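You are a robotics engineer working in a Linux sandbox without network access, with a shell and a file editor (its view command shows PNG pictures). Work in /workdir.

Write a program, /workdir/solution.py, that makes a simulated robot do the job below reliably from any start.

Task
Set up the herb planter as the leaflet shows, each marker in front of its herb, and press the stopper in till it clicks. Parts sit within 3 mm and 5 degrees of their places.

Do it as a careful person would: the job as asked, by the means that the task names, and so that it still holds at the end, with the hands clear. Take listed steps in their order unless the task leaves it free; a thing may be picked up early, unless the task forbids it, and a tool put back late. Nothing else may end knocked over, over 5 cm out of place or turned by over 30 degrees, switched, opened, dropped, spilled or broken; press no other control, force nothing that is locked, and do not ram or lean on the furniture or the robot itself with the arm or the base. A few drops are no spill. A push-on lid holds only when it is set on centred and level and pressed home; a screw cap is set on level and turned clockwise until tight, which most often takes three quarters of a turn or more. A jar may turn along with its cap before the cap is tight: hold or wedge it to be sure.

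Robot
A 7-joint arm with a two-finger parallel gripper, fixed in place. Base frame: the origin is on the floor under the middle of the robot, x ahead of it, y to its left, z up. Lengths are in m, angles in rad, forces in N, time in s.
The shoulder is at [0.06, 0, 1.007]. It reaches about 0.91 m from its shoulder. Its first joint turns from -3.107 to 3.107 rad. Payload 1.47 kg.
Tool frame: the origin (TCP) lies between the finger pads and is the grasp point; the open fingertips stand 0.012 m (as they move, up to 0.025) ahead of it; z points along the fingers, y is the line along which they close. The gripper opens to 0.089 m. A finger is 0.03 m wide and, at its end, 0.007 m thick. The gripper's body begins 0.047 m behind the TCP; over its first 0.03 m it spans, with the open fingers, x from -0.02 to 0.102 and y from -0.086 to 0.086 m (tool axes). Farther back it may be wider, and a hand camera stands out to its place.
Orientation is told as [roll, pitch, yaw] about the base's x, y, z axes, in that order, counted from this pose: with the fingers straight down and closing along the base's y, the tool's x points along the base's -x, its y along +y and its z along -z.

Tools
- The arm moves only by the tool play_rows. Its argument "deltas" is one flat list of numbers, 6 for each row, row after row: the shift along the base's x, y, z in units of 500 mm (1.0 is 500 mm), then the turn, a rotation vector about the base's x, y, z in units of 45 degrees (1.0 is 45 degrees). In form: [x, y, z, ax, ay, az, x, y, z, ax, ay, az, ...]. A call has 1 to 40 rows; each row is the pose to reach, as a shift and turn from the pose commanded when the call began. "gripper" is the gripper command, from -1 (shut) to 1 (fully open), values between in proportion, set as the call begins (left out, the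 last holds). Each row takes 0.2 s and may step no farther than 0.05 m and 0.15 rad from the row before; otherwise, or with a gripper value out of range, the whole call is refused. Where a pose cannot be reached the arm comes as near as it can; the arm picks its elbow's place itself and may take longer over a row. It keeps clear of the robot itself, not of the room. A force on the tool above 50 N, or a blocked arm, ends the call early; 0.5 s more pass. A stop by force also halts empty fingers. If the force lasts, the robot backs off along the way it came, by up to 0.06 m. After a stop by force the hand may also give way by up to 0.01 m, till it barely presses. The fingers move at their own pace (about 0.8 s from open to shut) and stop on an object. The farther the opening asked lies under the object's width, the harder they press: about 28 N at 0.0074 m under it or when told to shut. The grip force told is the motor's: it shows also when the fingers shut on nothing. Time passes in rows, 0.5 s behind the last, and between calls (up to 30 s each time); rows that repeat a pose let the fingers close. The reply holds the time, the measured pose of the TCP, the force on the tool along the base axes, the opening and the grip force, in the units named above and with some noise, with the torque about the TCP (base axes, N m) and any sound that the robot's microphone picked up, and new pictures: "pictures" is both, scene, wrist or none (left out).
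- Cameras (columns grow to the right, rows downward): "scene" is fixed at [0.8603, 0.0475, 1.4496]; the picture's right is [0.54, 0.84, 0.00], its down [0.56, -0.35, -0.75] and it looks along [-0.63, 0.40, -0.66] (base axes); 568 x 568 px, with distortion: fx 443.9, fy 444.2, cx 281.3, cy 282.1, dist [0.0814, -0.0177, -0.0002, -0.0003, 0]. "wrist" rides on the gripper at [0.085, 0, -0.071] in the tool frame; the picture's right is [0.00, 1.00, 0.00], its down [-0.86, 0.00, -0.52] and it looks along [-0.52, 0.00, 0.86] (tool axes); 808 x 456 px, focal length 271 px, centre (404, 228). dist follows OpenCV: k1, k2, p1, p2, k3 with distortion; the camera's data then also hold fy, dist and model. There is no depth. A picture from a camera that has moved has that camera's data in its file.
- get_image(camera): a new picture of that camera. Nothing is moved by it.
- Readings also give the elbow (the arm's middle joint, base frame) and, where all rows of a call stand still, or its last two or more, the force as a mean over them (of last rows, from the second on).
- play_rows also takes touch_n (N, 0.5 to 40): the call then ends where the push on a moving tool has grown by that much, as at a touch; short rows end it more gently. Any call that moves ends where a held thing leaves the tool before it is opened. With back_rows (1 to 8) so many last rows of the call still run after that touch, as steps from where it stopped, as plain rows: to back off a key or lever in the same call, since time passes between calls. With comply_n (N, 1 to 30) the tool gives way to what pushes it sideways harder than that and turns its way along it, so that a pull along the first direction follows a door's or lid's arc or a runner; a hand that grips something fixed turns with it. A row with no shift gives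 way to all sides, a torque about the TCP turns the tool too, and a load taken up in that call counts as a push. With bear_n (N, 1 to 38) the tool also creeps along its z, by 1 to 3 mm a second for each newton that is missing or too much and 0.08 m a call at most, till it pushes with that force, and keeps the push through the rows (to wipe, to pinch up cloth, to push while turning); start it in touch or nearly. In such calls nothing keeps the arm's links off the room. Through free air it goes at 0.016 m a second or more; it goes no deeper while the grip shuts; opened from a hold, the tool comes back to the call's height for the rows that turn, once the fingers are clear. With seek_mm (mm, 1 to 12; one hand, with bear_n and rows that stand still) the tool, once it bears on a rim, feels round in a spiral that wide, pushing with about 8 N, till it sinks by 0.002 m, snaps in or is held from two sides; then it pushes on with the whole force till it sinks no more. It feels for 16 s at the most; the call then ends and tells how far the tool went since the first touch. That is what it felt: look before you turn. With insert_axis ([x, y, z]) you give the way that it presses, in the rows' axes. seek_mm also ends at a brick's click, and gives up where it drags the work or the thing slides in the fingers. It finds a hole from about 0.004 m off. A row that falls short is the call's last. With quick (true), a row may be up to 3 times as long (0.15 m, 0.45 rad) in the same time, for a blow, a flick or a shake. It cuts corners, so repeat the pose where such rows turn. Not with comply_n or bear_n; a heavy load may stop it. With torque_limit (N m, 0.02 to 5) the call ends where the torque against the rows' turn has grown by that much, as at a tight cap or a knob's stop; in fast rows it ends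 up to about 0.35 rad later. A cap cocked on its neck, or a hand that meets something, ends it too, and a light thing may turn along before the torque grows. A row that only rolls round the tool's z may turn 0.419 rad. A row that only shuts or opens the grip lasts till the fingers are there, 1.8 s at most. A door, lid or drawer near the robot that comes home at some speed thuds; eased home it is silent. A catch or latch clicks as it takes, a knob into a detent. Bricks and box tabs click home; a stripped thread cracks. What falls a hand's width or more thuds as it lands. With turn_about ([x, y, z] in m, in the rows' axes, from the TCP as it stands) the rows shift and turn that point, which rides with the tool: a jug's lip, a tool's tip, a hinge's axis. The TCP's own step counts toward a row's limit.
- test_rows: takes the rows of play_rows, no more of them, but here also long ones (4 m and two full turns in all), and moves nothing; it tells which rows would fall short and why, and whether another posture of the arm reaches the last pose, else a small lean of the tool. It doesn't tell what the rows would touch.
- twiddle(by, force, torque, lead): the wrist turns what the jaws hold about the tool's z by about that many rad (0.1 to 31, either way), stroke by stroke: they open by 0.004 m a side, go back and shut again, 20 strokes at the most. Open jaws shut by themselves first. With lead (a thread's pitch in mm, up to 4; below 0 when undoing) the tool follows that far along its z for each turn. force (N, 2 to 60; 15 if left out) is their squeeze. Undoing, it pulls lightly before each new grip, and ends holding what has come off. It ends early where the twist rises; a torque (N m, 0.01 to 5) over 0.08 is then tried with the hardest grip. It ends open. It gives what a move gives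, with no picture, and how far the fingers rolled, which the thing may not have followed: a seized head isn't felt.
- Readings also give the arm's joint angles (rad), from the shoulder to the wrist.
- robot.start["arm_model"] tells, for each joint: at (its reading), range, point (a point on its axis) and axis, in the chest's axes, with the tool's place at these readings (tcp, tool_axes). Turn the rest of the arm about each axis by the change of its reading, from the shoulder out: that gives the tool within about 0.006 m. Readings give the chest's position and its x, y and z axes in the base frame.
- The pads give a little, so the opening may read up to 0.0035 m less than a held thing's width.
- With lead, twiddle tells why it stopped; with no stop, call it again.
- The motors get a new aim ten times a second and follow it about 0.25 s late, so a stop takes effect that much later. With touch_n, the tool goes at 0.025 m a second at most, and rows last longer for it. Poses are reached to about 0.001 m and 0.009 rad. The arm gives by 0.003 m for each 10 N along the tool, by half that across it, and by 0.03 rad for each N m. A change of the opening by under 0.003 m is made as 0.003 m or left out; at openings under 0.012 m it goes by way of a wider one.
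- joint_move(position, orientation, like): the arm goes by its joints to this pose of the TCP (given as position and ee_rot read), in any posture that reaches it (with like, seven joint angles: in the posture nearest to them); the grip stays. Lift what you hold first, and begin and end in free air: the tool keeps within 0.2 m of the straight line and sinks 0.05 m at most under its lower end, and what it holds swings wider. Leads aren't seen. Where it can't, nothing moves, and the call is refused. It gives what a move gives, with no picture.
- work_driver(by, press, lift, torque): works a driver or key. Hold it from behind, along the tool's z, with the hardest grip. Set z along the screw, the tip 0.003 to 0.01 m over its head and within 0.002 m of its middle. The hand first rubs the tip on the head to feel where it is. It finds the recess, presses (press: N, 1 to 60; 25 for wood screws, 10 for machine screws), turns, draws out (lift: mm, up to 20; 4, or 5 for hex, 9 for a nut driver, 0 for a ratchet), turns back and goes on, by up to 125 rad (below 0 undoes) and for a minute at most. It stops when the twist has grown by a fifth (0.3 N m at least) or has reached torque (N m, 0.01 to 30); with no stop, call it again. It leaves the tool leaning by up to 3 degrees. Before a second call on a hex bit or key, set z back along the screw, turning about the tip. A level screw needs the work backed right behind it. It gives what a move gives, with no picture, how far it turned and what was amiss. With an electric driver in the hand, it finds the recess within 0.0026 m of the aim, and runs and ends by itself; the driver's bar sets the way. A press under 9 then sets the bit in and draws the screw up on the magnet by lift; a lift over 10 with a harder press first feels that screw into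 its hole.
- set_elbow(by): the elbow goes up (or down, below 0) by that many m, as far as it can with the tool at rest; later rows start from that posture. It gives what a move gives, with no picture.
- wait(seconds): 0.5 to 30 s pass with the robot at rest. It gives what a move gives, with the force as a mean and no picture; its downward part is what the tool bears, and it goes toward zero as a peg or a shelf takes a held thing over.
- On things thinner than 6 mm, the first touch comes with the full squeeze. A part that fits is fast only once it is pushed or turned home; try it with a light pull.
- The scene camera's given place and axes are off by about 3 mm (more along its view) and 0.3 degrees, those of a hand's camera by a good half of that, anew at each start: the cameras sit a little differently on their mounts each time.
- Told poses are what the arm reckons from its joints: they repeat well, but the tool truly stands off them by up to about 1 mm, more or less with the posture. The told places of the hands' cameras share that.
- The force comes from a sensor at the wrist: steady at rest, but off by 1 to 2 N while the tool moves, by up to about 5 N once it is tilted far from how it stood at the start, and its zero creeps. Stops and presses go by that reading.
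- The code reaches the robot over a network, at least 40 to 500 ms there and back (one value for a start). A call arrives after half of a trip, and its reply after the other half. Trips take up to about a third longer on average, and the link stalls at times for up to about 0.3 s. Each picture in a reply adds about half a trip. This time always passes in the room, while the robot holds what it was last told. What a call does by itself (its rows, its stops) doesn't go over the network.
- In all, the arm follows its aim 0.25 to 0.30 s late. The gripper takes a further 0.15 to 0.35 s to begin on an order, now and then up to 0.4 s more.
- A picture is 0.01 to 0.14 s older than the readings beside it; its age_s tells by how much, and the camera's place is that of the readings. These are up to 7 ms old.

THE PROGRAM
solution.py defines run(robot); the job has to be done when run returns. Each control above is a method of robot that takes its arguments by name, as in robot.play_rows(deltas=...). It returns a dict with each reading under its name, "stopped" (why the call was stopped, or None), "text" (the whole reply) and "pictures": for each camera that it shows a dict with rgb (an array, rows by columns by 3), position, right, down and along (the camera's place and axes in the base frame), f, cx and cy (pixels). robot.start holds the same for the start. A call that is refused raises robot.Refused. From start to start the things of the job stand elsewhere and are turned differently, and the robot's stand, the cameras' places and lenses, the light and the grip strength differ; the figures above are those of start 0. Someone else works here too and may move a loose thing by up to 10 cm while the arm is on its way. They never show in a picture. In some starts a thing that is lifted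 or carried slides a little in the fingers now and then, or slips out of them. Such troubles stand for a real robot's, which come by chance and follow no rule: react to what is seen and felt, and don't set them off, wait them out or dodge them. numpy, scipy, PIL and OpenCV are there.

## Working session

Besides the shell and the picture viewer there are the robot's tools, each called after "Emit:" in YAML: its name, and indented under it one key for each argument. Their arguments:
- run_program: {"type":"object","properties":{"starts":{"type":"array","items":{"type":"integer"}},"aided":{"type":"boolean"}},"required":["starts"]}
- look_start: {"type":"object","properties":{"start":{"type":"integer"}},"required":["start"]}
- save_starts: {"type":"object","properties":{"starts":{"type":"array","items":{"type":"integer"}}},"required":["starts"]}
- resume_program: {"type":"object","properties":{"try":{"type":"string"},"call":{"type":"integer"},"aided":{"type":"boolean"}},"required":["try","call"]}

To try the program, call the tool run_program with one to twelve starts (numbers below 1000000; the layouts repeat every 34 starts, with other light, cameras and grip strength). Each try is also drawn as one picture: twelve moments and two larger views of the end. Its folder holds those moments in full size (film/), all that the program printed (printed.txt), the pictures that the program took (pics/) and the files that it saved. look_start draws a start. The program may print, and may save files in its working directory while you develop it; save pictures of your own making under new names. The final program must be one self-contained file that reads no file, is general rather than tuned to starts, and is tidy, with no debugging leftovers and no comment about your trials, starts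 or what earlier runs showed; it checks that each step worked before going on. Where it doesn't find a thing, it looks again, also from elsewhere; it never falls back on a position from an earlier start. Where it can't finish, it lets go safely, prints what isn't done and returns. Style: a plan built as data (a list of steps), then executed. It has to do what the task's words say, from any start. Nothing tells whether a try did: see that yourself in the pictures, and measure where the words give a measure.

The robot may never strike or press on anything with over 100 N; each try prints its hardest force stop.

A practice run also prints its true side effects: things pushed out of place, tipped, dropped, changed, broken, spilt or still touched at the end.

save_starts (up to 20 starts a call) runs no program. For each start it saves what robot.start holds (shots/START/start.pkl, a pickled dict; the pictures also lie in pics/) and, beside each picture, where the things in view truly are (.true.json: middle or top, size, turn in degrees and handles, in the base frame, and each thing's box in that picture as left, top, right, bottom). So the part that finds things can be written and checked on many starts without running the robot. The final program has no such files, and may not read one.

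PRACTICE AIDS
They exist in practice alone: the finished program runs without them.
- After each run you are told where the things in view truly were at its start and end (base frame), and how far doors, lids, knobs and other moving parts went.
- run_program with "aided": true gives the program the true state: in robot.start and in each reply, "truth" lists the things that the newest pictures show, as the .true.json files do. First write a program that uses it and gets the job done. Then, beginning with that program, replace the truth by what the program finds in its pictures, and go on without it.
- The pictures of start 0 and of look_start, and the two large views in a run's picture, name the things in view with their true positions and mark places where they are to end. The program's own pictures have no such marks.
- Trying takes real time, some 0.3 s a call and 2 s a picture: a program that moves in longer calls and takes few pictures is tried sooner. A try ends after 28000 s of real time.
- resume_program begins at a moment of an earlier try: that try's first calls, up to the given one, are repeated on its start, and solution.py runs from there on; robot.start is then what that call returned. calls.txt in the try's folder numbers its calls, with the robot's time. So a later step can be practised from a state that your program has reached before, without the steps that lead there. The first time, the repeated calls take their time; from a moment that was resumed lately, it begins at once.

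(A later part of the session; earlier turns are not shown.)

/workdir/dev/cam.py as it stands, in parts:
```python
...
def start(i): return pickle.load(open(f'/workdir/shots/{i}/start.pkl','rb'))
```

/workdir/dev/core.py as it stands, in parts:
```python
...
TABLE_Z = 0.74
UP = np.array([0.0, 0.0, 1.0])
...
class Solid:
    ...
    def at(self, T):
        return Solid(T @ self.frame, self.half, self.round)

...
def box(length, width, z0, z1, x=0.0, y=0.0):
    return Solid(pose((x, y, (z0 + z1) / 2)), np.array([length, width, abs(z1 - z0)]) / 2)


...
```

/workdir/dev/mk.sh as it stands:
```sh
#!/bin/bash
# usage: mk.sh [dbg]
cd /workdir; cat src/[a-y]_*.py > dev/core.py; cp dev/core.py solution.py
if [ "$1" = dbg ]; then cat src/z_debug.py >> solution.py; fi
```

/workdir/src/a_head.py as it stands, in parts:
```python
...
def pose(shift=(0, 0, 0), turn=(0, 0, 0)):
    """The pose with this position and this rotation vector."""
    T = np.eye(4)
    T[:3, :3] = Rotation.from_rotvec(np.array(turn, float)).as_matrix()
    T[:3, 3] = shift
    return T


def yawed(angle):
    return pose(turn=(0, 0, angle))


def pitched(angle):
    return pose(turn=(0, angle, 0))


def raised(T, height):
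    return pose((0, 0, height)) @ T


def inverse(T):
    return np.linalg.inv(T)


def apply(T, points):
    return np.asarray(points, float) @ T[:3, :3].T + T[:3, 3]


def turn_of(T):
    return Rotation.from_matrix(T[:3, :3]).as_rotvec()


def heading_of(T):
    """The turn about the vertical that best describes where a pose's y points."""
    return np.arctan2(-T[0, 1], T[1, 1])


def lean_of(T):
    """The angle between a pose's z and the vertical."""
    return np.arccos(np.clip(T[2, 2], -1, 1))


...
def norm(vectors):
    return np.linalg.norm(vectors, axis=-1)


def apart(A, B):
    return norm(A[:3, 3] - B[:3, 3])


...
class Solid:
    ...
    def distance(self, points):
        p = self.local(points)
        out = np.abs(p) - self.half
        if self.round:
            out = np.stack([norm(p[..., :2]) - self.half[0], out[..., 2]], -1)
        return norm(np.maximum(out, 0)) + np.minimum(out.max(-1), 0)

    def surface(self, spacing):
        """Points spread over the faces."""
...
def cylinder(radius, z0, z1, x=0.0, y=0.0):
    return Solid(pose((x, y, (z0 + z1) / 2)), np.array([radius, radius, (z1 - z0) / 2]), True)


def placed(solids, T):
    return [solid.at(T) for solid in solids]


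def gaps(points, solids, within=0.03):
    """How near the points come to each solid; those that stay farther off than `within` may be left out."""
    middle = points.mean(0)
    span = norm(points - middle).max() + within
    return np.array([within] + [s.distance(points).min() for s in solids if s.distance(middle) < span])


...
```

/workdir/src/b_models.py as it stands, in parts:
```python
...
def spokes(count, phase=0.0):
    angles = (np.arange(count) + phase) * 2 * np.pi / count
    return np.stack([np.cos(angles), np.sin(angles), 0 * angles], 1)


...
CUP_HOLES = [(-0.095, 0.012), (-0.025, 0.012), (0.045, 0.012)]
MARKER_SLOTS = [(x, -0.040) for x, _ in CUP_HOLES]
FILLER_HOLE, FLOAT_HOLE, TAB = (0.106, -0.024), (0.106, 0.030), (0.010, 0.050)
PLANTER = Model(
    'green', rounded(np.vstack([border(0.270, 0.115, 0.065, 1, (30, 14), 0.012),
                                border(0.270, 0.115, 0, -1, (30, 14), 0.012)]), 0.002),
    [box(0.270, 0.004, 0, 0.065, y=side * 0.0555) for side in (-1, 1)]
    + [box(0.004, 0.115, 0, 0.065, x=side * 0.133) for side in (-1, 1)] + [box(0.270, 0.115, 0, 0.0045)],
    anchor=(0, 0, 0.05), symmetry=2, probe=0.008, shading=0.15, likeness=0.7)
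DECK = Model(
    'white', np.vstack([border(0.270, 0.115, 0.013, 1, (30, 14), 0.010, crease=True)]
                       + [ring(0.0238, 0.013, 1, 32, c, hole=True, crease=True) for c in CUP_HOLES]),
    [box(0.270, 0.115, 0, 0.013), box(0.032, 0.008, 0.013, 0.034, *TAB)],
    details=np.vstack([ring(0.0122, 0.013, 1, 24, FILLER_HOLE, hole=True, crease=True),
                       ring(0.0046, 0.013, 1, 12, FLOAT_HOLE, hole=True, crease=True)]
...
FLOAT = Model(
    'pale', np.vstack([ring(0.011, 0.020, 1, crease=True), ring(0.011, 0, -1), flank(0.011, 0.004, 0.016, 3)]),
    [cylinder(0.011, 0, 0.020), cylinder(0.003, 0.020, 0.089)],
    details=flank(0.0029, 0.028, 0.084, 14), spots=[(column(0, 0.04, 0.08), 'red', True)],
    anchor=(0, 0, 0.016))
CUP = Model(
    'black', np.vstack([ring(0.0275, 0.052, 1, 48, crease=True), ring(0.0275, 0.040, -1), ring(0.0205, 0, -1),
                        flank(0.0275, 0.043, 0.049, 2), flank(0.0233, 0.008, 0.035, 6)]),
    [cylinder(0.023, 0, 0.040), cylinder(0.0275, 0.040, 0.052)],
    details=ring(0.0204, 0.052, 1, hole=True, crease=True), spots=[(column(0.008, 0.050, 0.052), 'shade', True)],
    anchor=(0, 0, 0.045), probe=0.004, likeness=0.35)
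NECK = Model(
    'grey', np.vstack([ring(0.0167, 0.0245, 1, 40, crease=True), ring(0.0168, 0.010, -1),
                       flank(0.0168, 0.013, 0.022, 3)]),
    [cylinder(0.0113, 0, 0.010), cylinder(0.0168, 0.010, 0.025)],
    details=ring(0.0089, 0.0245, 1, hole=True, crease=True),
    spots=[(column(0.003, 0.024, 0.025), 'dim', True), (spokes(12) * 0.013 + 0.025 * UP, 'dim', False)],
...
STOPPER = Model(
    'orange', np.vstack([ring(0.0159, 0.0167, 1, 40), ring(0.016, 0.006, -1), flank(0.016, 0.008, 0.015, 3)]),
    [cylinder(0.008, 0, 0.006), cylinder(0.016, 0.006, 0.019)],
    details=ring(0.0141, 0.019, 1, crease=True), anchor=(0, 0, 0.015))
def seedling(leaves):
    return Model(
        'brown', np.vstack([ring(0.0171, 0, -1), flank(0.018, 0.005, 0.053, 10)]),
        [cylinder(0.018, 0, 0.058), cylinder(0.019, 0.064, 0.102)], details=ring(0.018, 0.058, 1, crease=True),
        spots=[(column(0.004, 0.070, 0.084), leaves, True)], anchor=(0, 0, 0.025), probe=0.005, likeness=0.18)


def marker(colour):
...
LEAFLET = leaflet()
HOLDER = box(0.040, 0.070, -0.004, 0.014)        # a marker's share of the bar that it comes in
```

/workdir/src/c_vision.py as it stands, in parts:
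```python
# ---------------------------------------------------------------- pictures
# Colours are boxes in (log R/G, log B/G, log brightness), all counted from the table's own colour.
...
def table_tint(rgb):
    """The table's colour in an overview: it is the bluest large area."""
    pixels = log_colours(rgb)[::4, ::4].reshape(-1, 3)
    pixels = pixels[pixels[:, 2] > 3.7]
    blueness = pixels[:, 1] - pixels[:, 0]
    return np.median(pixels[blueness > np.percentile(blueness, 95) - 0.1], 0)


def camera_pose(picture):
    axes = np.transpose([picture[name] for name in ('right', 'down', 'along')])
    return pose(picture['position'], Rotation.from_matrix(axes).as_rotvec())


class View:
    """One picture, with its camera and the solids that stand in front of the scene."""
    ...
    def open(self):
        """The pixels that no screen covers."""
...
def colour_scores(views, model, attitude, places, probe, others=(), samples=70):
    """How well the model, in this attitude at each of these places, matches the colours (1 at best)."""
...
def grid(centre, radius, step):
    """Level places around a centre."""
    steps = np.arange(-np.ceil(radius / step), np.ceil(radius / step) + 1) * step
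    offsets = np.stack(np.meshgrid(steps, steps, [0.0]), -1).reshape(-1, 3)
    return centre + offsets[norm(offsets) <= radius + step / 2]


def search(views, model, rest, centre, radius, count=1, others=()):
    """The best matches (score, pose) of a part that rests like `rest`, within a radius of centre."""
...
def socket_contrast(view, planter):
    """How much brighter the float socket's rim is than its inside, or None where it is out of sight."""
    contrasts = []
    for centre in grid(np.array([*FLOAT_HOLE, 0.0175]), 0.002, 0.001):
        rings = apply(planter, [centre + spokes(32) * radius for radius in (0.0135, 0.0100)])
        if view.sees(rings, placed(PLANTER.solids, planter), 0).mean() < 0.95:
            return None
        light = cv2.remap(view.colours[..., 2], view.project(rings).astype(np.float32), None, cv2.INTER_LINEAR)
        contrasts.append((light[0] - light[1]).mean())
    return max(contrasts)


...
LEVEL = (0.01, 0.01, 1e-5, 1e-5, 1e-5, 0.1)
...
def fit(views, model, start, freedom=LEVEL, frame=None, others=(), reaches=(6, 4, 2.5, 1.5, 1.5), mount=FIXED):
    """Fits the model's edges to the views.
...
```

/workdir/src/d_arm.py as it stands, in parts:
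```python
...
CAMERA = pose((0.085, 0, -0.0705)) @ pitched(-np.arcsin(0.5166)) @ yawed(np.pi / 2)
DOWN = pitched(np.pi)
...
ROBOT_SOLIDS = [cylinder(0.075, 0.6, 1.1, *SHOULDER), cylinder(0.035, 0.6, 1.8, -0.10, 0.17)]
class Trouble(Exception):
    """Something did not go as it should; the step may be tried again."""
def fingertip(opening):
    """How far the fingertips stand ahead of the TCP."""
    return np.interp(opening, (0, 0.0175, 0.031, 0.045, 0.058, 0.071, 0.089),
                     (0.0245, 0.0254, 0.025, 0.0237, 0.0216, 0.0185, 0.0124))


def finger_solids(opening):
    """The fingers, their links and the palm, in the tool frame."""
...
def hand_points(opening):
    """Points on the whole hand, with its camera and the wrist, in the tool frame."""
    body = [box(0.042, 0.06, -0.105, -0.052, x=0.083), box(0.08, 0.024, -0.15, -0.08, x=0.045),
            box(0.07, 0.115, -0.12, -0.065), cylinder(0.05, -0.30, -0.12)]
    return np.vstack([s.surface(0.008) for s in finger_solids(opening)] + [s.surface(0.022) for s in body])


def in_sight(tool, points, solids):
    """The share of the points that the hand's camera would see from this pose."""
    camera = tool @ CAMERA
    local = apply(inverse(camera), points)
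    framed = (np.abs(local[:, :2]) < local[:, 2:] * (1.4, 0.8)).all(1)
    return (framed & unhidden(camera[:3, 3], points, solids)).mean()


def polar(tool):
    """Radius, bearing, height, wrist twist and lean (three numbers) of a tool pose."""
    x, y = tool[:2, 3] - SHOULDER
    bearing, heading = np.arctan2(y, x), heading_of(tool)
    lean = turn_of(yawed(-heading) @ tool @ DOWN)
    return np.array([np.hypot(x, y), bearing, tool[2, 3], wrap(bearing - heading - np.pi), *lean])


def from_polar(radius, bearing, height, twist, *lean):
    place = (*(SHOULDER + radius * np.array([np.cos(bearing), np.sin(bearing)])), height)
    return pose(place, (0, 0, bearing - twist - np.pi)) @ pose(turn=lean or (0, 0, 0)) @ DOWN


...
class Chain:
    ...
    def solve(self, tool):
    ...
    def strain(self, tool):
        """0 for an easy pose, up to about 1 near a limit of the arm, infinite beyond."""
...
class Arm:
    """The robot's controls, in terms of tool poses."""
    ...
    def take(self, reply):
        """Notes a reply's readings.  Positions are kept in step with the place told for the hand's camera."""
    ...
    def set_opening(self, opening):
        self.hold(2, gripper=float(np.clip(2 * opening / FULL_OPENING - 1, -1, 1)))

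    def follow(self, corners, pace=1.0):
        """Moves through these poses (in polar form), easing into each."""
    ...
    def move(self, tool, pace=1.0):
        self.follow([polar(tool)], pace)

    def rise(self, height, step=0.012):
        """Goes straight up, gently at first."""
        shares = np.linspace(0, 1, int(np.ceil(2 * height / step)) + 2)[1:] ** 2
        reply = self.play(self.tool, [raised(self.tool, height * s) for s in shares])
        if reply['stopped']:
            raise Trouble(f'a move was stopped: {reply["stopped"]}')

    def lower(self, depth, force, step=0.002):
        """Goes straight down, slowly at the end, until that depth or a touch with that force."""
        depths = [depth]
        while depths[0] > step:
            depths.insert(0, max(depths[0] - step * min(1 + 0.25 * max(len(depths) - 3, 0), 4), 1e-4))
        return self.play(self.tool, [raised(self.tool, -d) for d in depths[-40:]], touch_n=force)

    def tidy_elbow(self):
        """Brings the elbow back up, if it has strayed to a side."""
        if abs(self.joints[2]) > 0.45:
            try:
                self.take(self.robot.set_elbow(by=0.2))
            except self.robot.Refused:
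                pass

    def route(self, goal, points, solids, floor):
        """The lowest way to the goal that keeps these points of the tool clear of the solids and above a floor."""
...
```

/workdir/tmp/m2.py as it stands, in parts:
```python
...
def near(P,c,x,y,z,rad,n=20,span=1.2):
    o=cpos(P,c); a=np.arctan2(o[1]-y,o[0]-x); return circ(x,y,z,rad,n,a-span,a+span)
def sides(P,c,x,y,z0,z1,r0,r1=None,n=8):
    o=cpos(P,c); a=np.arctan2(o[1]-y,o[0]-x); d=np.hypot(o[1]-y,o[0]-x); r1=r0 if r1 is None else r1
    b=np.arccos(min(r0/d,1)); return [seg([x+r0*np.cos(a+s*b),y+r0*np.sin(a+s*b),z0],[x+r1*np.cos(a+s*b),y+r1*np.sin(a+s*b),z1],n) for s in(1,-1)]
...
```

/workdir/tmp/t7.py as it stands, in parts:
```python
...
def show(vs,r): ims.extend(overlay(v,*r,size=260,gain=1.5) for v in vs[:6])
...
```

```bash
cd /workdir && python3 - <<'E'
s=open('src/d_arm.py').read()
s=s.replace('''    def tidy_elbow(self):''','''    def unwind(self, tool):
        """Goes to a pose in free air by the joints, into the posture with the elbow up."""
        angles = Rotation.from_matrix((tool @ DOWN)[:3, :3]).as_euler('xyz')
        try:
            self.take(self.robot.joint_move(position=tool[:3, 3].tolist(), orientation=angles.tolist(),
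                                            like=self.chain.solve(tool).tolist()))
        except self.robot.Refused as refusal:
            raise Trouble(f'a move was refused: {refusal}')

    def tidy_elbow(self):''')
open('src/d_arm.py','w').write(s)
s=open('src/b_models.py').read()
s=s.replace(""" for side in (-1, 1)] + [box(0.270, 0.115, 0, 0.0045)],""",""" for side in (-1, 1)]
    + [box(0.270, 0.115, 0, 0.0045), cylinder(0.0152, 0, 0.0175, *FLOAT_HOLE)],""")
open('src/b_models.py','w').write(s)
s=open('src/c_vision.py').read()
s=s.replace("placed(PLANTER.solids, planter), 0)","placed(PLANTER.solids[:4], planter), 0)")
s+='''def equivalent(model, T, like):
    """Of the poses in which the part looks the same as in T, the one nearest to `like`."""
    relative = inverse(T) @ like
    spin = np.arctan2(relative[1, 0] - relative[0, 1], relative[0, 0] + relative[1, 1])
    if model.symmetry:
        spin = np.round(spin * model.symmetry / (2 * np.pi)) * 2 * np.pi / model.symmetry
    return T @ yawed(spin)


def recognise(views, model, guess, radius, others=(), freedom=LEVEL):
    """The fit of a part that rests like its guessed pose and within a radius of it, or None."""
    best = fit(views, model, guess, freedom, others=others)
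    if best.quality < 0.85 or best.points < 24:
        fits = [best] + [fit(views, model, equivalent(model, T, guess), freedom, others=others)
                         for score, T in search(views, model, guess, guess[:3, 3], radius, 2, others)
                         if score > 0.7 * model.likeness]
        fits = [f for f in fits if f.quality > 0.5 and f.points >= 12 and model.likeness
                < colour_scores(views, model, f.pose, f.pose[None, :3, 3], model.probe, others)[0]]
        best = max(fits, key=lambda f: f.quality, default=None)
    return best


'''
open('src/c_vision.py','w').write(s)
E
cat > src/e_plan.py <<'E'
# ---------------------------------------------------------------- the plan

@dataclass
class Grip:
    """A way to hold a part, in the part's frame."""
    width: float                 # of the part between the pads
    floor: float                 # how low the fingertips go
    spare: float                 # by how much the fingers stand wider on their way down
    at: tuple = (0, 0)
    turn: float = 0.0            # 0: the fingers close along the part's y
    cost: float = 0.0

    def hold(self, tilt):
        """The part's pose in the tool frame, with the tool leaning by tilt about the line that it closes along."""
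        height = self.floor + 0.012 * np.cos(tilt) + 0.015 * abs(np.sin(tilt))
        pads = pose((*self.at, height), (0, 0, self.turn)) @ pitched(tilt) @ DOWN
        return inverse(pads @ pose((0, 0, 0.012 - fingertip(self.width))))


@dataclass
class Step:
    """A part and its seat, in the planter's frame: x towards the filler, y towards the deck's tab."""
    name: str
    model: Model
    seat: tuple
    depth: float                 # how far the part goes into its hole
    grips: list
    rest: float = 0.0            # its height over the table as it comes
    hover: float = 0.0           # the height over the seat where it is lined up, if that is above its hole
    follows: tuple = None        # an earlier part that it fits onto, and how much of that one's play it follows
    snaps: bool = False


CUP_GRIPS = [Grip(0.055, 0.040, 0.018)]
SEEDLING_GRIPS = [Grip(0.036, 0.042, 0.022)]
MARKER_GRIPS = [Grip(0.007, 0.018, 0.022), Grip(0.040, 0.018, 0.018, turn=np.pi / 2, cost=2.0)]
HERBS = [('rosemary', 'dark leaves', 'blue'), ('basil', 'purple leaves', 'purple'), ('thyme', 'golden leaves', 'yellow')]

PLAN = [
    Step('float', FLOAT, (*FLOAT_HOLE, 0.0045), 0.013, [Grip(0.006, 0.064, 0.024)]),
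    Step('deck', DECK, (0, 0, 0.058), 0.007, [Grip(0.008, 0.016, 0.024, TAB, turn) for turn in (0, np.pi)],
         hover=0.033, follows=('float', 0.5)),
    *[Step(f'{herb} cup', CUP, (*hole, 0.031), 0.040, CUP_GRIPS) for (herb, _, _), hole in zip(HERBS, CUP_HOLES)],
    *[Step(f'{herb} seedling', seedling(leaves), (*hole, 0.035), 0.048, SEEDLING_GRIPS)
      for (herb, leaves, _), hole in zip(HERBS, CUP_HOLES)],
    *[Step(f'{herb} marker', marker(colour), (*slot, 0.057), 0.014, MARKER_GRIPS, rest=0.004)
      for (herb, _, colour), slot in zip(HERBS, MARKER_SLOTS)],
    Step('filler neck', NECK, (*FILLER_HOLE, 0.061), 0.010, [Grip(0.034, 0.012, 0.022)]),
    Step('stopper', STOPPER, (*FILLER_HOLE, 0.080), 0.006, [Grip(0.032, 0.008, 0.022)],
         follows=('filler neck', 1.0), snaps=True),
]
STEPS = {step.name: step for step in PLAN}


E
cat > src/f_job.py <<'E'
# ---------------------------------------------------------------- looking around

CARRY_Z = TABLE_Z + 0.117        # what travels stays above the tallest loose part
LOOSE_FIT = (0.01, 0.01, 0.001, 0.003, 0.003, 0.1)
MOUNT_ERROR = (0.002, 0.002, 0.004, 0.005, 0.005, 0.005)
SURVEY = np.radians((-50, -20, 10, 40))


def survey_pose(bearing, twist=-np.pi / 2, radius=0.52):
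    return from_polar(radius, min(bearing, 1.8), TABLE_Z + 0.32, twist)


class Bench:
    """What is known of the things on the table, and the ways to learn more."""

    def __init__(self, robot):
        self.arm = Arm(robot)
        self.mount = np.eye(4)
        self.tint = table_tint(robot.start['pictures']['wrist']['rgb'])
        self.planter = None
        self.leaflet = None
        self.loose = {}          # name: pose
        self.holders = {}        # name: solid
        self.fitted = {}         # name: pose in the planter's frame
        self.load = None         # the step whose part is in the fingers
        self.held = None         # that part's pose in the tool frame

    def solids(self, without=()):
        """Everything that stands in the way, but for the named things."""
        solids = ROBOT_SOLIDS + list(self.holders.values())
        poses = dict(self.loose)
        if self.leaflet is not None:
            solids += placed(LEAFLET.solids, self.leaflet)
        if self.planter is not None:
            poses.update({name: self.planter @ T for name, T in self.fitted.items()})
            solids += [] if 'planter' in without else placed(PLANTER.solids, self.planter)
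        for name in sorted(poses.keys() - set(without)):
            solids += placed(STEPS[name].model.solids, poses[name])
        return solids

    def load_solids(self, tool):
        return placed(self.load.model.solids, tool @ self.held) if self.load else []

    def moving_points(self):
        """Points on the hand and on what it holds, in the tool frame."""
        return np.vstack([hand_points(round(self.arm.opening, 3))]
                         + [solid.surface(0.012) for solid in self.load_solids(np.eye(4))])

    def travel(self, goal):
        floor = CARRY_Z if apart(goal, self.arm.tool) > 0.03 else 0
        self.arm.follow(self.arm.route(goal, self.moving_points(), self.solids(), floor), 0.8 if self.load else 1.1)
        self.arm.tidy_elbow()

    def view_of(self, picture):
        view = View(picture, self.tint, placed(finger_solids(self.arm.opening), camera_pose(picture) @ inverse(CAMERA)))
        view.camera = view.told @ self.mount
        return view

    def picture(self):
        return self.arm.hold(pictures='wrist')['pictures']['wrist']

    def look(self):
        return self.view_of(self.picture())

    def look_at(self, points, height, without=(), tried=()):
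        """Takes a picture from where these points show best, other than from the poses already tried."""
        points = points[::1 + len(points) // 60]
        solids, body, now = self.solids(), self.moving_points(), polar(self.arm.tool)
        lean = now[4:] if self.load else (0, 0, 0)
        screens, others = finger_solids(self.arm.opening) + self.load_solids(np.eye(4)), self.solids(without)
        others = [solid for solid in others if solid.distance(points).min() < 0.15]
        choices = []
        for place in grid(points.mean(0), 0.13, 0.065):
            radius, bearing = polar(pose(place))[:2]
            for twist in np.radians(range(-120, 121, 30)):
                tool = from_polar(np.clip(radius, 0.30, 0.64), bearing, TABLE_Z + height, twist, *lean)
                eye = (tool @ CAMERA)[:3, 3]
                cost = norm(eye - points).mean() + 0.02 * abs(twist - now[3])
                cost += sum(np.exp(-norm(eye - other) / 0.08) for other in tried)
                choices.append((cost - in_sight(tool, points, placed(screens, tool) + others), tool))
        for _, tool in sorted(choices, key=lambda choice: choice[0]):
            if gaps(apply(tool, body), solids).min() > 0.02 and self.arm.chain.strain(tool) < 1:
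                self.travel(tool)
                return self.look()
        raise Trouble('there is no place to look from')

    def spot(self, views, model, rest, centre, radius, count=1, without=()):
        """Rough poses of the things that look like this model."""
        matches = search(views, model, pose((0, 0, TABLE_Z + rest)), centre, radius, count, self.solids(without))
        return [T for score, T in matches if score > model.likeness]

    def note(self, step, T):
        self.loose[step.name] = T
        if step.rest and lean_of(T) < 0.1:
            self.holders[step.name] = HOLDER.at(T)

    def survey(self):
        """Looks over the whole table, and notes where everything stands."""
        first = [View(p, table_tint(p['rgb'])) for p in self.arm.robot.start['pictures'].values()]
        found = self.spot(first, PLANTER, 0, (0.3, 0.1), 0.8)
        bearing = polar(found[0] if found else self.arm.tool)[1]
        self.arm.unwind(survey_pose(bearing + SURVEY[0]))
        for shift, twist in ((0, -np.pi / 2), (0.3, np.pi / 2), (-0.9, -np.pi / 2), (1.1, np.pi / 2)):
            pictures = []
            for offset in SURVEY:
                self.arm.move(survey_pose(bearing + shift + offset, twist), 1.1)
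                self.arm.tidy_elbow()
                pictures.append(self.picture())
            self.tint = np.median([table_tint(picture['rgb']) for picture in pictures], 0)
            self.take_stock([self.view_of(picture) for picture in pictures])
            if self.planter is not None and self.leaflet is not None and len(self.loose) == len(PLAN):
                return
            if self.planter is not None and shift:
                return
        raise Trouble('the planter is nowhere to be seen')

    def take_stock(self, views):
        """Adds the things that these views show to those already known."""
        if self.planter is None:
            self.planter = next(iter(self.spot(views, PLANTER, 0, (0.3, 0.1), 0.8)), None)
        if self.planter is None:
            return
        centre = self.planter[:3, 3]
        if self.leaflet is None:
            for T in self.spot(views, LEAFLET, 0, centre, 0.45):
                self.leaflet = fit(views, LEAFLET, T, (0.03, 0.03, 0, 0, 0, 0.1), reaches=(12, 8, 5, 3)).pose
        for step in PLAN:
            if step.name not in self.loose and step.name not in self.fitted:
                self.pick_out(step, views, centre, 0.7)

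    def pick_out(self, step, views, centre, radius):
        """Notes the best match for a part that is not one of its known twins; whether there is one."""
        twins = [name for name in self.loose if STEPS[name].model is step.model and name != step.name]
        for T in self.spot(views, step.model, step.rest, centre, radius, len(twins) + 1, [step.name, *twins]):
            if all(apart(T, self.loose[name]) > 0.035 for name in twins):
                self.note(step, T)
                return True
        return False

    def calibrate(self):
        """Finds how the camera truly sits on the hand, by viewing the deck from all sides."""
        for _ in range(3):
            self.find(STEPS['deck'])
            radius, bearing = polar(self.loose['deck'])[:2]
            views = []
            for twist in np.array((2.3, 0.8, -0.8, -2.3)) * np.sign(polar(self.arm.tool)[3]):
                self.travel(from_polar(np.clip(radius, 0.34, 0.55), bearing, TABLE_Z + 0.19, twist) @ pose((0.025, 0, 0)))
                views.append(self.look())
            seen = recognise(views[-1:], DECK, self.loose['deck'], 0.12, freedom=LOOSE_FIT)
            if seen:
                result = fit(views, DECK, self.level(seen.pose), (0.01, 0.01, 0, 0.001, 0.001, 0.1),
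                             reaches=(9, 6, 4, 2.5, 1.5, 1.5), mount=MOUNT_ERROR)
                if result.quality > 0.85:
                    self.mount = self.mount @ result.mount
                    self.loose['deck'] = self.level(result.pose)
                    return
        raise Trouble('the camera could not be calibrated on the deck')

    @staticmethod
    def level(T):
        """The pose set flat on the table."""
        return pose((*T[:2, 3], TABLE_Z), (0, 0, heading_of(T)))

    def find(self, step):
        """Makes sure that a part's place is known, looking farther and farther afield."""
        if step.name not in self.loose:
            self.seek(step, self.planter[:3, 3])

    def seek(self, step, centre):
        """Looks for a part that is not where it was."""
        self.loose.pop(step.name, None)
        views = []
        for _ in range(2):
            around = grid(np.array([*centre[:2], TABLE_Z + 0.02]), 0.13, 0.04)
            views.append(self.look_at(around, 0.24, tried=[view.eye for view in views]))
            if self.pick_out(step, views, centre, 0.2):
                return
        for twist in (-np.pi / 2, np.pi / 2):
            views = []
            for offset in SURVEY * -np.sign(twist):
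                self.travel(survey_pose(polar(self.planter)[1] + offset, twist))
                views.append(self.look())
            if self.pick_out(step, views, self.planter[:3, 3], 0.7):
                return
        raise Trouble(f'the {step.name} is nowhere to be seen')

    def track_planter(self, view, radius=0.13):
        """Updates the planter's pose from a picture, by its deck once that is on; whether it was seen."""
        others = self.solids(['planter', 'deck']) + self.load_solids(self.arm.tool)
        if 'deck' in self.fitted:
            deck = self.fitted['deck']
            seen = recognise([view], DECK, self.level(self.planter) @ deck, radius, others, LOOSE_FIT)
        else:
            deck = np.eye(4)
            seen = recognise([view], PLANTER, self.planter, radius, others)
        if seen:
            self.planter = seen.pose @ inverse(deck)
        return seen is not None

    def view_planter(self, height=0.22):
        """Looks at the planter, from one place after another, until it is seen."""
        tried = []
        for attempt in range(4):
            rim = PLANTER.outline[PLANTER.outline[:, 2] > 0.03, :3] + 0.008 * UP
            view = self.look_at(apply(self.planter, rim), height + 0.04 * attempt, tried=tried)
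            if self.track_planter(view, 0.13 * (1 + attempt)):
                return view
            tried.append(view.eye)
        raise Trouble('the planter is nowhere to be seen')

    def orient_planter(self):
        """Finds out which end of the planter has the float's socket."""
        tried = []
        for _ in range(4):
            ends = [self.planter @ yawed(turn) for turn in (0, np.pi)]
            rims = np.vstack([apply(T, spokes(12) * 0.02 + (*FLOAT_HOLE, 0.02)) for T in ends])
            view = self.look_at(rims, 0.19, tried=tried)
            tried.append(view.eye)
            if not self.track_planter(view):
                view = self.view_planter()
            for turn in (0, np.pi):
                if (socket_contrast(view, self.planter @ yawed(turn)) or 0) > 0.16:
                    self.planter = self.planter @ yawed(turn)
                    return
        raise Trouble("the planter's socket is not to be seen")


# ---------------------------------------------------------------- handling the parts

TILTS = np.radians(sorted(range(-48, 49, 6), key=abs))
LET_GO = 0.009                   # by how much the fingers open to let a part go
STEADY = (0.0002, 0.0002, 0.0002, 0.002, 0.002, 0.002)
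SLIPPED = (0.004, 0.0005, 0.004, 0.01, 0.12, 0.01)


def spins(model):
    count = model.symmetry or 24
    return [yawed(2 * np.pi * k / count) for k in range(count)]


def top_of(solids):
    return max(solid.surface(0.05)[:, 2].max() for solid in solids)


class Assembler(Bench):
    """Carries out the steps of the plan."""

    def pose_cost(self, tool, lift, opening, solids, watched):
        """How awkward it is for the hand to come down by `lift` to this pose and to see the watched points."""
        points = apply(tool, hand_points(round(opening, 3)))
        room = gaps(points, solids)
        if room.min() < 0.0005 or points[:, 2].min() < TABLE_Z + 0.003:
            return np.inf
        cost = self.arm.chain.strain(raised(tool, lift))
        if cost < np.inf:
            cost = max(cost, self.arm.chain.strain(tool)) + 3 * (np.maximum(1 - room / 0.016, 0) ** 2).sum()
            cost += 2 * (1 - in_sight(raised(tool, 0.04), watched, solids))
        return cost

    def best_pick(self, step, grip, held):
        """The cost and the part's pose (spun as suits the hand) of the best way to take a part with this hold."""
        part, solids = self.loose[step.name], self.solids([step.name])
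        watched = apply(part, step.model.outline[::8, :3]) + 0.003 * UP
        choices = [(self.pose_cost(part @ spin @ inverse(held), CARRY_Z - part[2, 3], grip.width + grip.spare, solids,
                                   watched), part @ spin) for spin in spins(step.model)]
        return min(choices, key=lambda choice: choice[0])

    def short_by(self, step, held, opening):
        """How far above its seat a part is when the fingertips come down beside its hole."""
        lowest = apply(inverse(held), [(x, 0, fingertip(opening)) for x in (-0.015, 0.015)])[:, 2].min()
        return max(step.depth - lowest, 0)

    def best_seat(self, step, held, width):
        """The cost and the seat (spun as suits the hand) of the best way to put a part in with this hold."""
        solids, short = self.solids([step.name]), self.short_by(step, held, width)
        watched = apply(self.planter, DECK.outline[::5, :3] + (0, 0, 0.060))
        choices = []
        for spin in spins(step.model):
            seat = self.seat_of(step) @ spin
            tool = raised(self.planter @ seat @ inverse(held), short + 0.002)
            choices.append((self.pose_cost(tool, CARRY_Z - TABLE_Z - seat[2, 3], width + LET_GO, solids, watched), seat))
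        return min(choices, key=lambda choice: choice[0])

    def seat_of(self, step):
        """A part's seat in the planter's frame."""
        seat = pose(step.seat)
        if step.follows:
            name, share = step.follows
            seat[:2, 3] += share * np.clip(self.fitted[name][:2, 3] - STEPS[name].seat[:2], -0.001, 0.001)
        return seat

    def choose_grasp(self, step):
        """The grip, the hold and the part's pose that suit both the taking and the putting in."""
        best = (np.inf,)
        for tilt in TILTS:
            for grip in step.grips:
                cost, held = grip.cost + 2.5 * abs(tilt), grip.hold(tilt)
                if cost < best[0]:
                    picking, part = self.best_pick(step, grip, held)
                    if cost + picking < best[0]:
                        cost += picking + self.best_seat(step, held, grip.width)[0]
                        best = min(best, (cost, grip, held, part), key=lambda choice: choice[0])
        if best[0] == np.inf:
            raise Trouble(f'the {step.name} cannot be reached')
        return best[1:]

    def approach(self, step, held, part):
        """Lowers the open hand around a part, looking on the way.  None, if the part is no longer there."""
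        tips = apply(part @ inverse(held), hand_points(round(self.arm.opening, 3)))[:, 2].min()
        self.travel(raised(part @ inverse(held), CARRY_Z - tips))
        for height in (top_of(placed(step.model.solids, part)) + 0.012 - tips, 0):
            view = self.look()
            seen = recognise([view], step.model, part, 0.02, self.solids([step.name]))
            if not seen:
                if not self.pick_out(step, [view], part[:3, 3], 0.15):
                    self.seek(step, part[:3, 3])
                return None
            self.note(step, seen.pose)
            if apart(seen.pose, part) > 0.012 or norm(turn_of(seen.pose @ inverse(part))) > 0.2:
                return None
            part = seen.pose
            grasp = part @ inverse(held)
            self.arm.move(raised(grasp, self.arm.tool[2, 3] - grasp[2, 3]))
            drop = self.arm.tool[2, 3] - grasp[2, 3] - height
            if (drop > 0.012 or not height) and self.arm.lower(drop, 4, 0.003)['stopped']:
                if self.arm.tool[2, 3] - grasp[2, 3] > 0.003:
                    raise Trouble(f'the hand met something on its way to the {step.name}')
        return part

    def pick(self, step):
        for _ in range(5):
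            self.find(step)
            grip, held, part = self.choose_grasp(step)
            self.arm.set_opening(grip.width + grip.spare)
            part = self.approach(step, held, part)
            if part is not None:
                break
        else:
            raise Trouble(f'the {step.name} does not stay in one place')
        self.arm.set_opening(0)
        if abs(self.arm.opening - grip.width) > 0.004:
            raise Trouble(f'the fingers missed the {step.name}')
        view = self.look()
        seen = fit([view], step.model, part, (0.002, 0.002, 0.0003, 0.002, 0.002, 0.03), others=self.solids([step.name]))
        self.load, self.held = step, inverse(self.arm.tool) @ (seen.pose if seen.quality > 0.5 else part)
        del self.loose[step.name]
        self.arm.rise(max(CARRY_Z - part[2, 3], 0.02))

    def track_load(self, view):
        """Updates the held part's pose in the fingers, if the picture shows that it has slid."""
        model, tool = self.load.model, self.arm.tool
        pads = tool @ pose((0, 0, fingertip(self.arm.opening) - 0.008))
        best = fit([view], model, tool @ self.held, STEADY, pads, reaches=(2, 1.5))
        bar = best.quality + 0.1
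        for slide in (0, 0.004, 0.008) if bar < 0.95 else ():
            seen = fit([view], model, raised(tool @ self.held, -slide), SLIPPED, pads, reaches=(9, 6, 4, 2.5, 1.5, 1.5))
            if seen.quality > max(bar, best.quality):
                best = seen
        if best.quality > bar:
            self.held = inverse(tool) @ best.pose

    def line_up(self, step, seat, height, offset):
        """Brings the held part to a height over its seat, by what the pictures show.  False, if the planter has moved."""
        for _ in range(4):
            self.arm.move(raised(self.planter @ seat @ pose(offset), height) @ inverse(self.held), 0.5)
            before, view = self.planter, self.look()
            self.track_load(view)
            if step.model is not DECK and (not self.track_planter(view) or apart(before, self.planter) > 0.01):
                return False
            error = inverse(self.planter @ seat @ pose(offset)) @ self.arm.tool @ self.held
            if norm(error[:2, 3]) < 0.0005 and norm(turn_of(error)) < 0.02:
                break
        return True

    def insert(self, step, seat):
        """Lowers the held part into its hole.  False, if the planter has moved."""
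        hover = max(step.depth + 0.004, step.hover)
        for attempt, offset in enumerate([(0, 0, 0), (0, 0, 0), *(0.001 * spokes(4)), *(0.002 * spokes(6))]):
            if not self.line_up(step, seat, hover, offset):
                return False
            short = self.short_by(step, self.held, self.arm.opening)

            def gap():
                return (inverse(self.planter @ seat) @ self.arm.tool @ self.held)[2, 3]

            self.arm.lower(gap() - short + 0.002, 5)
            if gap() < short + (0.0045 if step.snaps else 0.0025):
                return True
            self.arm.rise(hover - gap())
        raise Trouble(f'the {step.name} does not go in')

    def place(self, step):
        for _ in range(4):
            if step.model is DECK:
                self.view_planter(0.19)
            cost, seat = self.best_seat(step, self.held, self.arm.opening)
            if cost == np.inf:
                raise Trouble(f'the seat of the {step.name} cannot be reached')
            goal = self.planter @ seat
            self.travel(raised(goal, CARRY_Z - goal[2, 3]) @ inverse(self.held))
            before, view = self.planter, self.look()
            self.track_load(view)
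            if step.model is not DECK and not self.track_planter(view):
                self.view_planter()
            elif apart(before, self.planter) < 0.01 and self.insert(step, seat):
                break
        else:
            raise Trouble('the planter does not stay in one place')
        if step.snaps and 'snap' not in self.arm.lower(0.014, 28, 0.001)['text']:
            raise Trouble(f'the {step.name} did not click')
        self.arm.set_opening(self.arm.opening + LET_GO)
        self.load = None
        self.fitted[step.name] = seat
        self.back_off()

    def back_off(self):
        """Takes the hand straight up, out from among the parts."""
        lowest = apply(self.arm.tool, self.moving_points())[:, 2].min()
        self.arm.rise(max(CARRY_Z + 0.005 - lowest, 0.02))

    def inspect(self, step, view):
        """How a part that was put in truly sits, in the planter's frame; None if it is not to be seen there."""
        seat = self.planter @ self.fitted[step.name]
        seen = fit([view], step.model, seat, (0.002, 0.002, 0.002, 0.02, 0.02, 0.03), others=self.solids([step.name]))
        return inverse(self.planter) @ seen.pose if seen.quality > 0.5 else None

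    def do(self, step):
        self.pick(step)
        self.place(step)
        view = self.look()
        if step.model is not DECK:
            self.track_planter(view)
        found = self.inspect(step, view)
        if found is not None and step.model is not DECK:
            self.fitted[step.name] = found


def run(robot):
    job = Assembler(robot)
    try:
        job.survey()
        job.calibrate()
        job.orient_planter()
        for step in PLAN:
            job.do(step)
    except Trouble as trouble:
        print('Not done:', trouble)
E
cat > src/z_debug.py <<'E'


# ---- debugging
import time as _time, pickle as _pickle, traceback as _tb
np.set_printoptions(precision=1, suppress=True, linewidth=220)
_LOG = open('log.txt', 'w')
_S = {'calls': 0, 'pics': 0, 'truth': {}, 't': 0, 'job': None}
_TN = {'float': 'water level float', 'deck': 'planter deck', 'rosemary seedling': 'rosemary seedling', 'basil seedling': 'purple basil seedling',
       'thyme seedling': 'golden thyme seedling', 'stopper': 'filler stopper', 'planter': 'green herb planter'}
def _log(*a, loud=False):
    print('[c%d p%d t%.0f]' % (_S['calls'], _S['pics'], _S['t']), *a, file=_LOG, flush=True)
    if loud: print('[c%d p%d]' % (_S['calls'], _S['pics']), *a)
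def _p(T): return None if T is None else '%s h%.1f l%.1f' % (T[:3, 3] * 1000, np.degrees(heading_of(T)), np.degrees(min(lean_of(T), np.pi - lean_of(T))))
def _e(T): return None if T is None else '%s r%s' % (T[:3, 3] * 1000, np.degrees(turn_of(T)))
def _name(m):
    for k, s in STEPS.items():
        if s.model is m: return k
    return 'planter' if m is PLANTER else 'leaflet'
def _true(name, near):
    n = 'planting cup' if name.endswith('cup') else _TN.get(name, name)
    c = [t for t in _S['truth'] if t['name'] == n]
    if not c: return ''
    t = min(c, key=lambda t: norm(np.array(t['centre']) - near[:3, 3]))
    h = t['size'][2] / 2
    return 'TRUE d%s yaw %s tilt %s' % ((np.array(t['centre']) - apply(near, (0, 0, h))) * 1000, t['yaw'], t['tilt'])
def _wrap(cls, name, fn):
    old = getattr(cls, name) if cls else globals()[name]
    new = lambda *a, **k: fn(old, *a, **k)
    setattr(cls, name, new) if cls else globals().__setitem__(name, new)
def _take(old, self, r):
    if 'time' in r: _S['t'] = r['time']
    if r is not self.robot.start: _S['calls'] += 1
    if r.get('pictures'):
        _S['pics'] += 1
        _S['truth'] = r.get('truth') or {}
    old(self, r)
    if r.get('pictures') and _S['job'] is not None:
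        j = _S['job']
        _pickle.dump(dict(tool=self.tool, opening=self.opening, mount=j.mount, tint=j.tint, planter=j.planter, leaflet=j.leaflet, loose=dict(j.loose), fitted=dict(j.fitted),
                          load=j.load and j.load.name, held=j.held, truth=r.get('truth'), cams={k: {a: b for a, b in v.items() if a != 'rgb'} for k, v in r['pictures'].items()}), _ST); _ST.flush()
    if r['stopped'] or 'heard' in r['text']:
        _log('   stop:', r['stopped'], [l for l in r['text'].split('\n') if 'heard' in l], 'F', r['force'], 'w', r['gripper_width'], _p(self.tool))
    return r
_ST = open('states.pkl', 'wb')
_wrap(Arm, 'take', _take)
def _fit(old, views, model, start, freedom=LEVEL, *a, **k):
    f = old(views, model, start, freedom, *a, **k)
    _log('      fit', _name(model), len(views), 'q%.2f n%d' % (f.quality, f.points), _p(f.pose), 'd', _e(inverse(start) @ f.pose), _true(_name(model), f.pose))
    return f
_wrap(None, 'fit', _fit)
def _search(old, views, model, *a, **k):
    t = _time.time(); r = old(views, model, *a, **k)
    _log('      search', _name(model), len(views), ['%.2f %s' % (s, _p(T)) for s, T in r], '%.1fs' % (_time.time() - t))
    return r
_wrap(None, 'search', _search)
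def _show(fmt):
    def fn(old, self, *a, **k):
        t = _time.time(); r = old(self, *a, **k); _log('  ', old.__name__, fmt(self, r, *a, **k), '%.1fs' % (_time.time() - t)); return r
    return fn
_wrap(Bench, 'calibrate', _show(lambda s, r: (_e(s.mount), turn_of(s.mount) * 1000)))
_wrap(Bench, 'travel', _show(lambda s, r, g: (_p(g), np.round(s.arm.joints, 2).tolist())))
_wrap(Bench, 'orient_planter', _show(lambda s, r: _p(s.planter)))
_wrap(Arm, 'lower', _show(lambda s, r, d, f, *a: ('%.1f' % (d * 1000), f, _p(s.tool), r['force'])))
_wrap(Arm, 'set_opening', _show(lambda s, r, o: (o, s.opening)))
_wrap(Assembler, 'choose_grasp', _show(lambda s, r, st: (st.name, r[0].width, _p(r[2] @ inverse(r[1])), np.round(polar(r[2] @ inverse(r[1])), 2).tolist())))
_wrap(Assembler, 'line_up', _show(lambda s, r, st, seat, h, o: (r, _e(inverse(s.planter @ seat) @ s.arm.tool @ s.held))))
_wrap(Assembler, 'inspect', _show(lambda s, r, st, v: (st.name, None if r is None else _e(inverse(pose(st.seat) @ yawed(heading_of(r))) @ r))))
def _track(old, self, view):
    h = self.held; r = old(self, view)
    if h is not self.held: _log('   SLID', self.load.name, _e(inverse(h) @ self.held), loud=True)
    return r
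_wrap(Assembler, 'track_load', _track)
def _do(old, self, step):
    _log('== ', step.name); return old(self, step)
_wrap(Assembler, 'do', _do)
def _init(old, self, robot):
    old(self, robot); _S['job'] = self
_wrap(Bench, '__init__', _init)
def _tr(self, *a):
    Exception.__init__(self, *a); _log('TROUBLE', *a, [f.name for f in _tb.extract_stack()[-9:-1] if f.name[0] not in '_<' and f.name != 'fn'], loud=True)
Trouble.__init__ = _tr
E
dev/mk.sh dbg; cd tmp && python3 -c "
import sys; sys.path.insert(0,'/workdir'); import solution" && rm -f log.txt states.pkl; rm -rf /workdir/__pycache__
```

```text
(no output)
```

Emit:
run_program:
  starts: [7]
  aided: true

```text
start 7: the program ran to its end; ended at 173 s after 67 calls; force stops 0; side effects: herb float is still touched; picture: runs/013_start7/film.png
truly, at the start (base frame, m): green herb planter middle [0.386, 0.406, 0.772], turned -43.0 degrees; water level float middle [0.495, 0.207, 0.784], turned -23.0 degrees; planter deck middle [0.285, 0.301, 0.757], turned -42.0 degrees; planting cup middle [0.104, 0.438, 0.766], turned -74.0 degrees; rosemary seedling middle [0.148, 0.552, 0.791], turned -52.0 degrees; rosemary marker middle [0.568, 0.199, 0.762], turned 52.0 degrees; planting cup middle [0.31, 0.613, 0.766], turned 48.0 degrees; purple basil seedling middle [0.107, 0.624, 0.791], turned 129.0 degrees; basil marker middle [0.486, 0.095, 0.762], turned 52.0 degrees; planting cup middle [0.491, 0.495, 0.766], turned 87.0 degrees; golden thyme seedling middle [0.231, 0.665, 0.791], turned 152.0 degrees; thyme marker middle [0.527, 0.147, 0.762], turned 52.0 degrees; filler neck middle [0.688, 0.139, 0.752], turned 135.0 degrees; filler stopper middle [0.657, 0.361, 0.749],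 turned -7.0 degrees; marker holder middle [0.527, 0.147, 0.749], turned -38.0 degrees
truly, at the end (base frame, m): green herb planter middle [0.386, 0.406, 0.772], turned -43.0 degrees; water level float middle [0.483, 0.355, 0.805], turned 118.0 degrees; planter deck middle [0.285, 0.301, 0.757], turned -42.0 degrees; planting cup middle [0.104, 0.438, 0.766], turned -74.0 degrees; rosemary seedling middle [0.148, 0.552, 0.791], turned -52.0 degrees; rosemary marker middle [0.568, 0.199, 0.762], turned 52.0 degrees; planting cup middle [0.31, 0.613, 0.766], turned 48.0 degrees; purple basil seedling middle [0.107, 0.624, 0.791], turned 129.0 degrees; basil marker middle [0.486, 0.095, 0.762], turned 52.0 degrees; planting cup middle [0.491, 0.495, 0.766], turned 87.0 degrees; golden thyme seedling middle [0.231, 0.665, 0.791], turned 152.0 degrees; thyme marker middle [0.527, 0.147, 0.762], turned 52.0 degrees; filler neck middle [0.688, 0.139, 0.752], turned 135.0 degrees; filler stopper middle [0.657, 0.361, 0.749], turned -7.0 degrees; marker holder middle [0.527, 0.147, 0.749], turned -38.0 degrees; leaflet middle [0.598, 0.689, 0.873], turned -35.0 degrees
[c48 p18]    SLID float [ 2.4  0.3 -2.7] r[ 0.1 -2.2 -0. ]
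[c55 p20]    SLID float [-1.2 -0.3  2.6] r[-0.1 -0.4 -0. ]
[c67 p25] TROUBLE the planter does not stay in one place ['run', 'do', 'place']
Not done: the planter does not stay in one place
```

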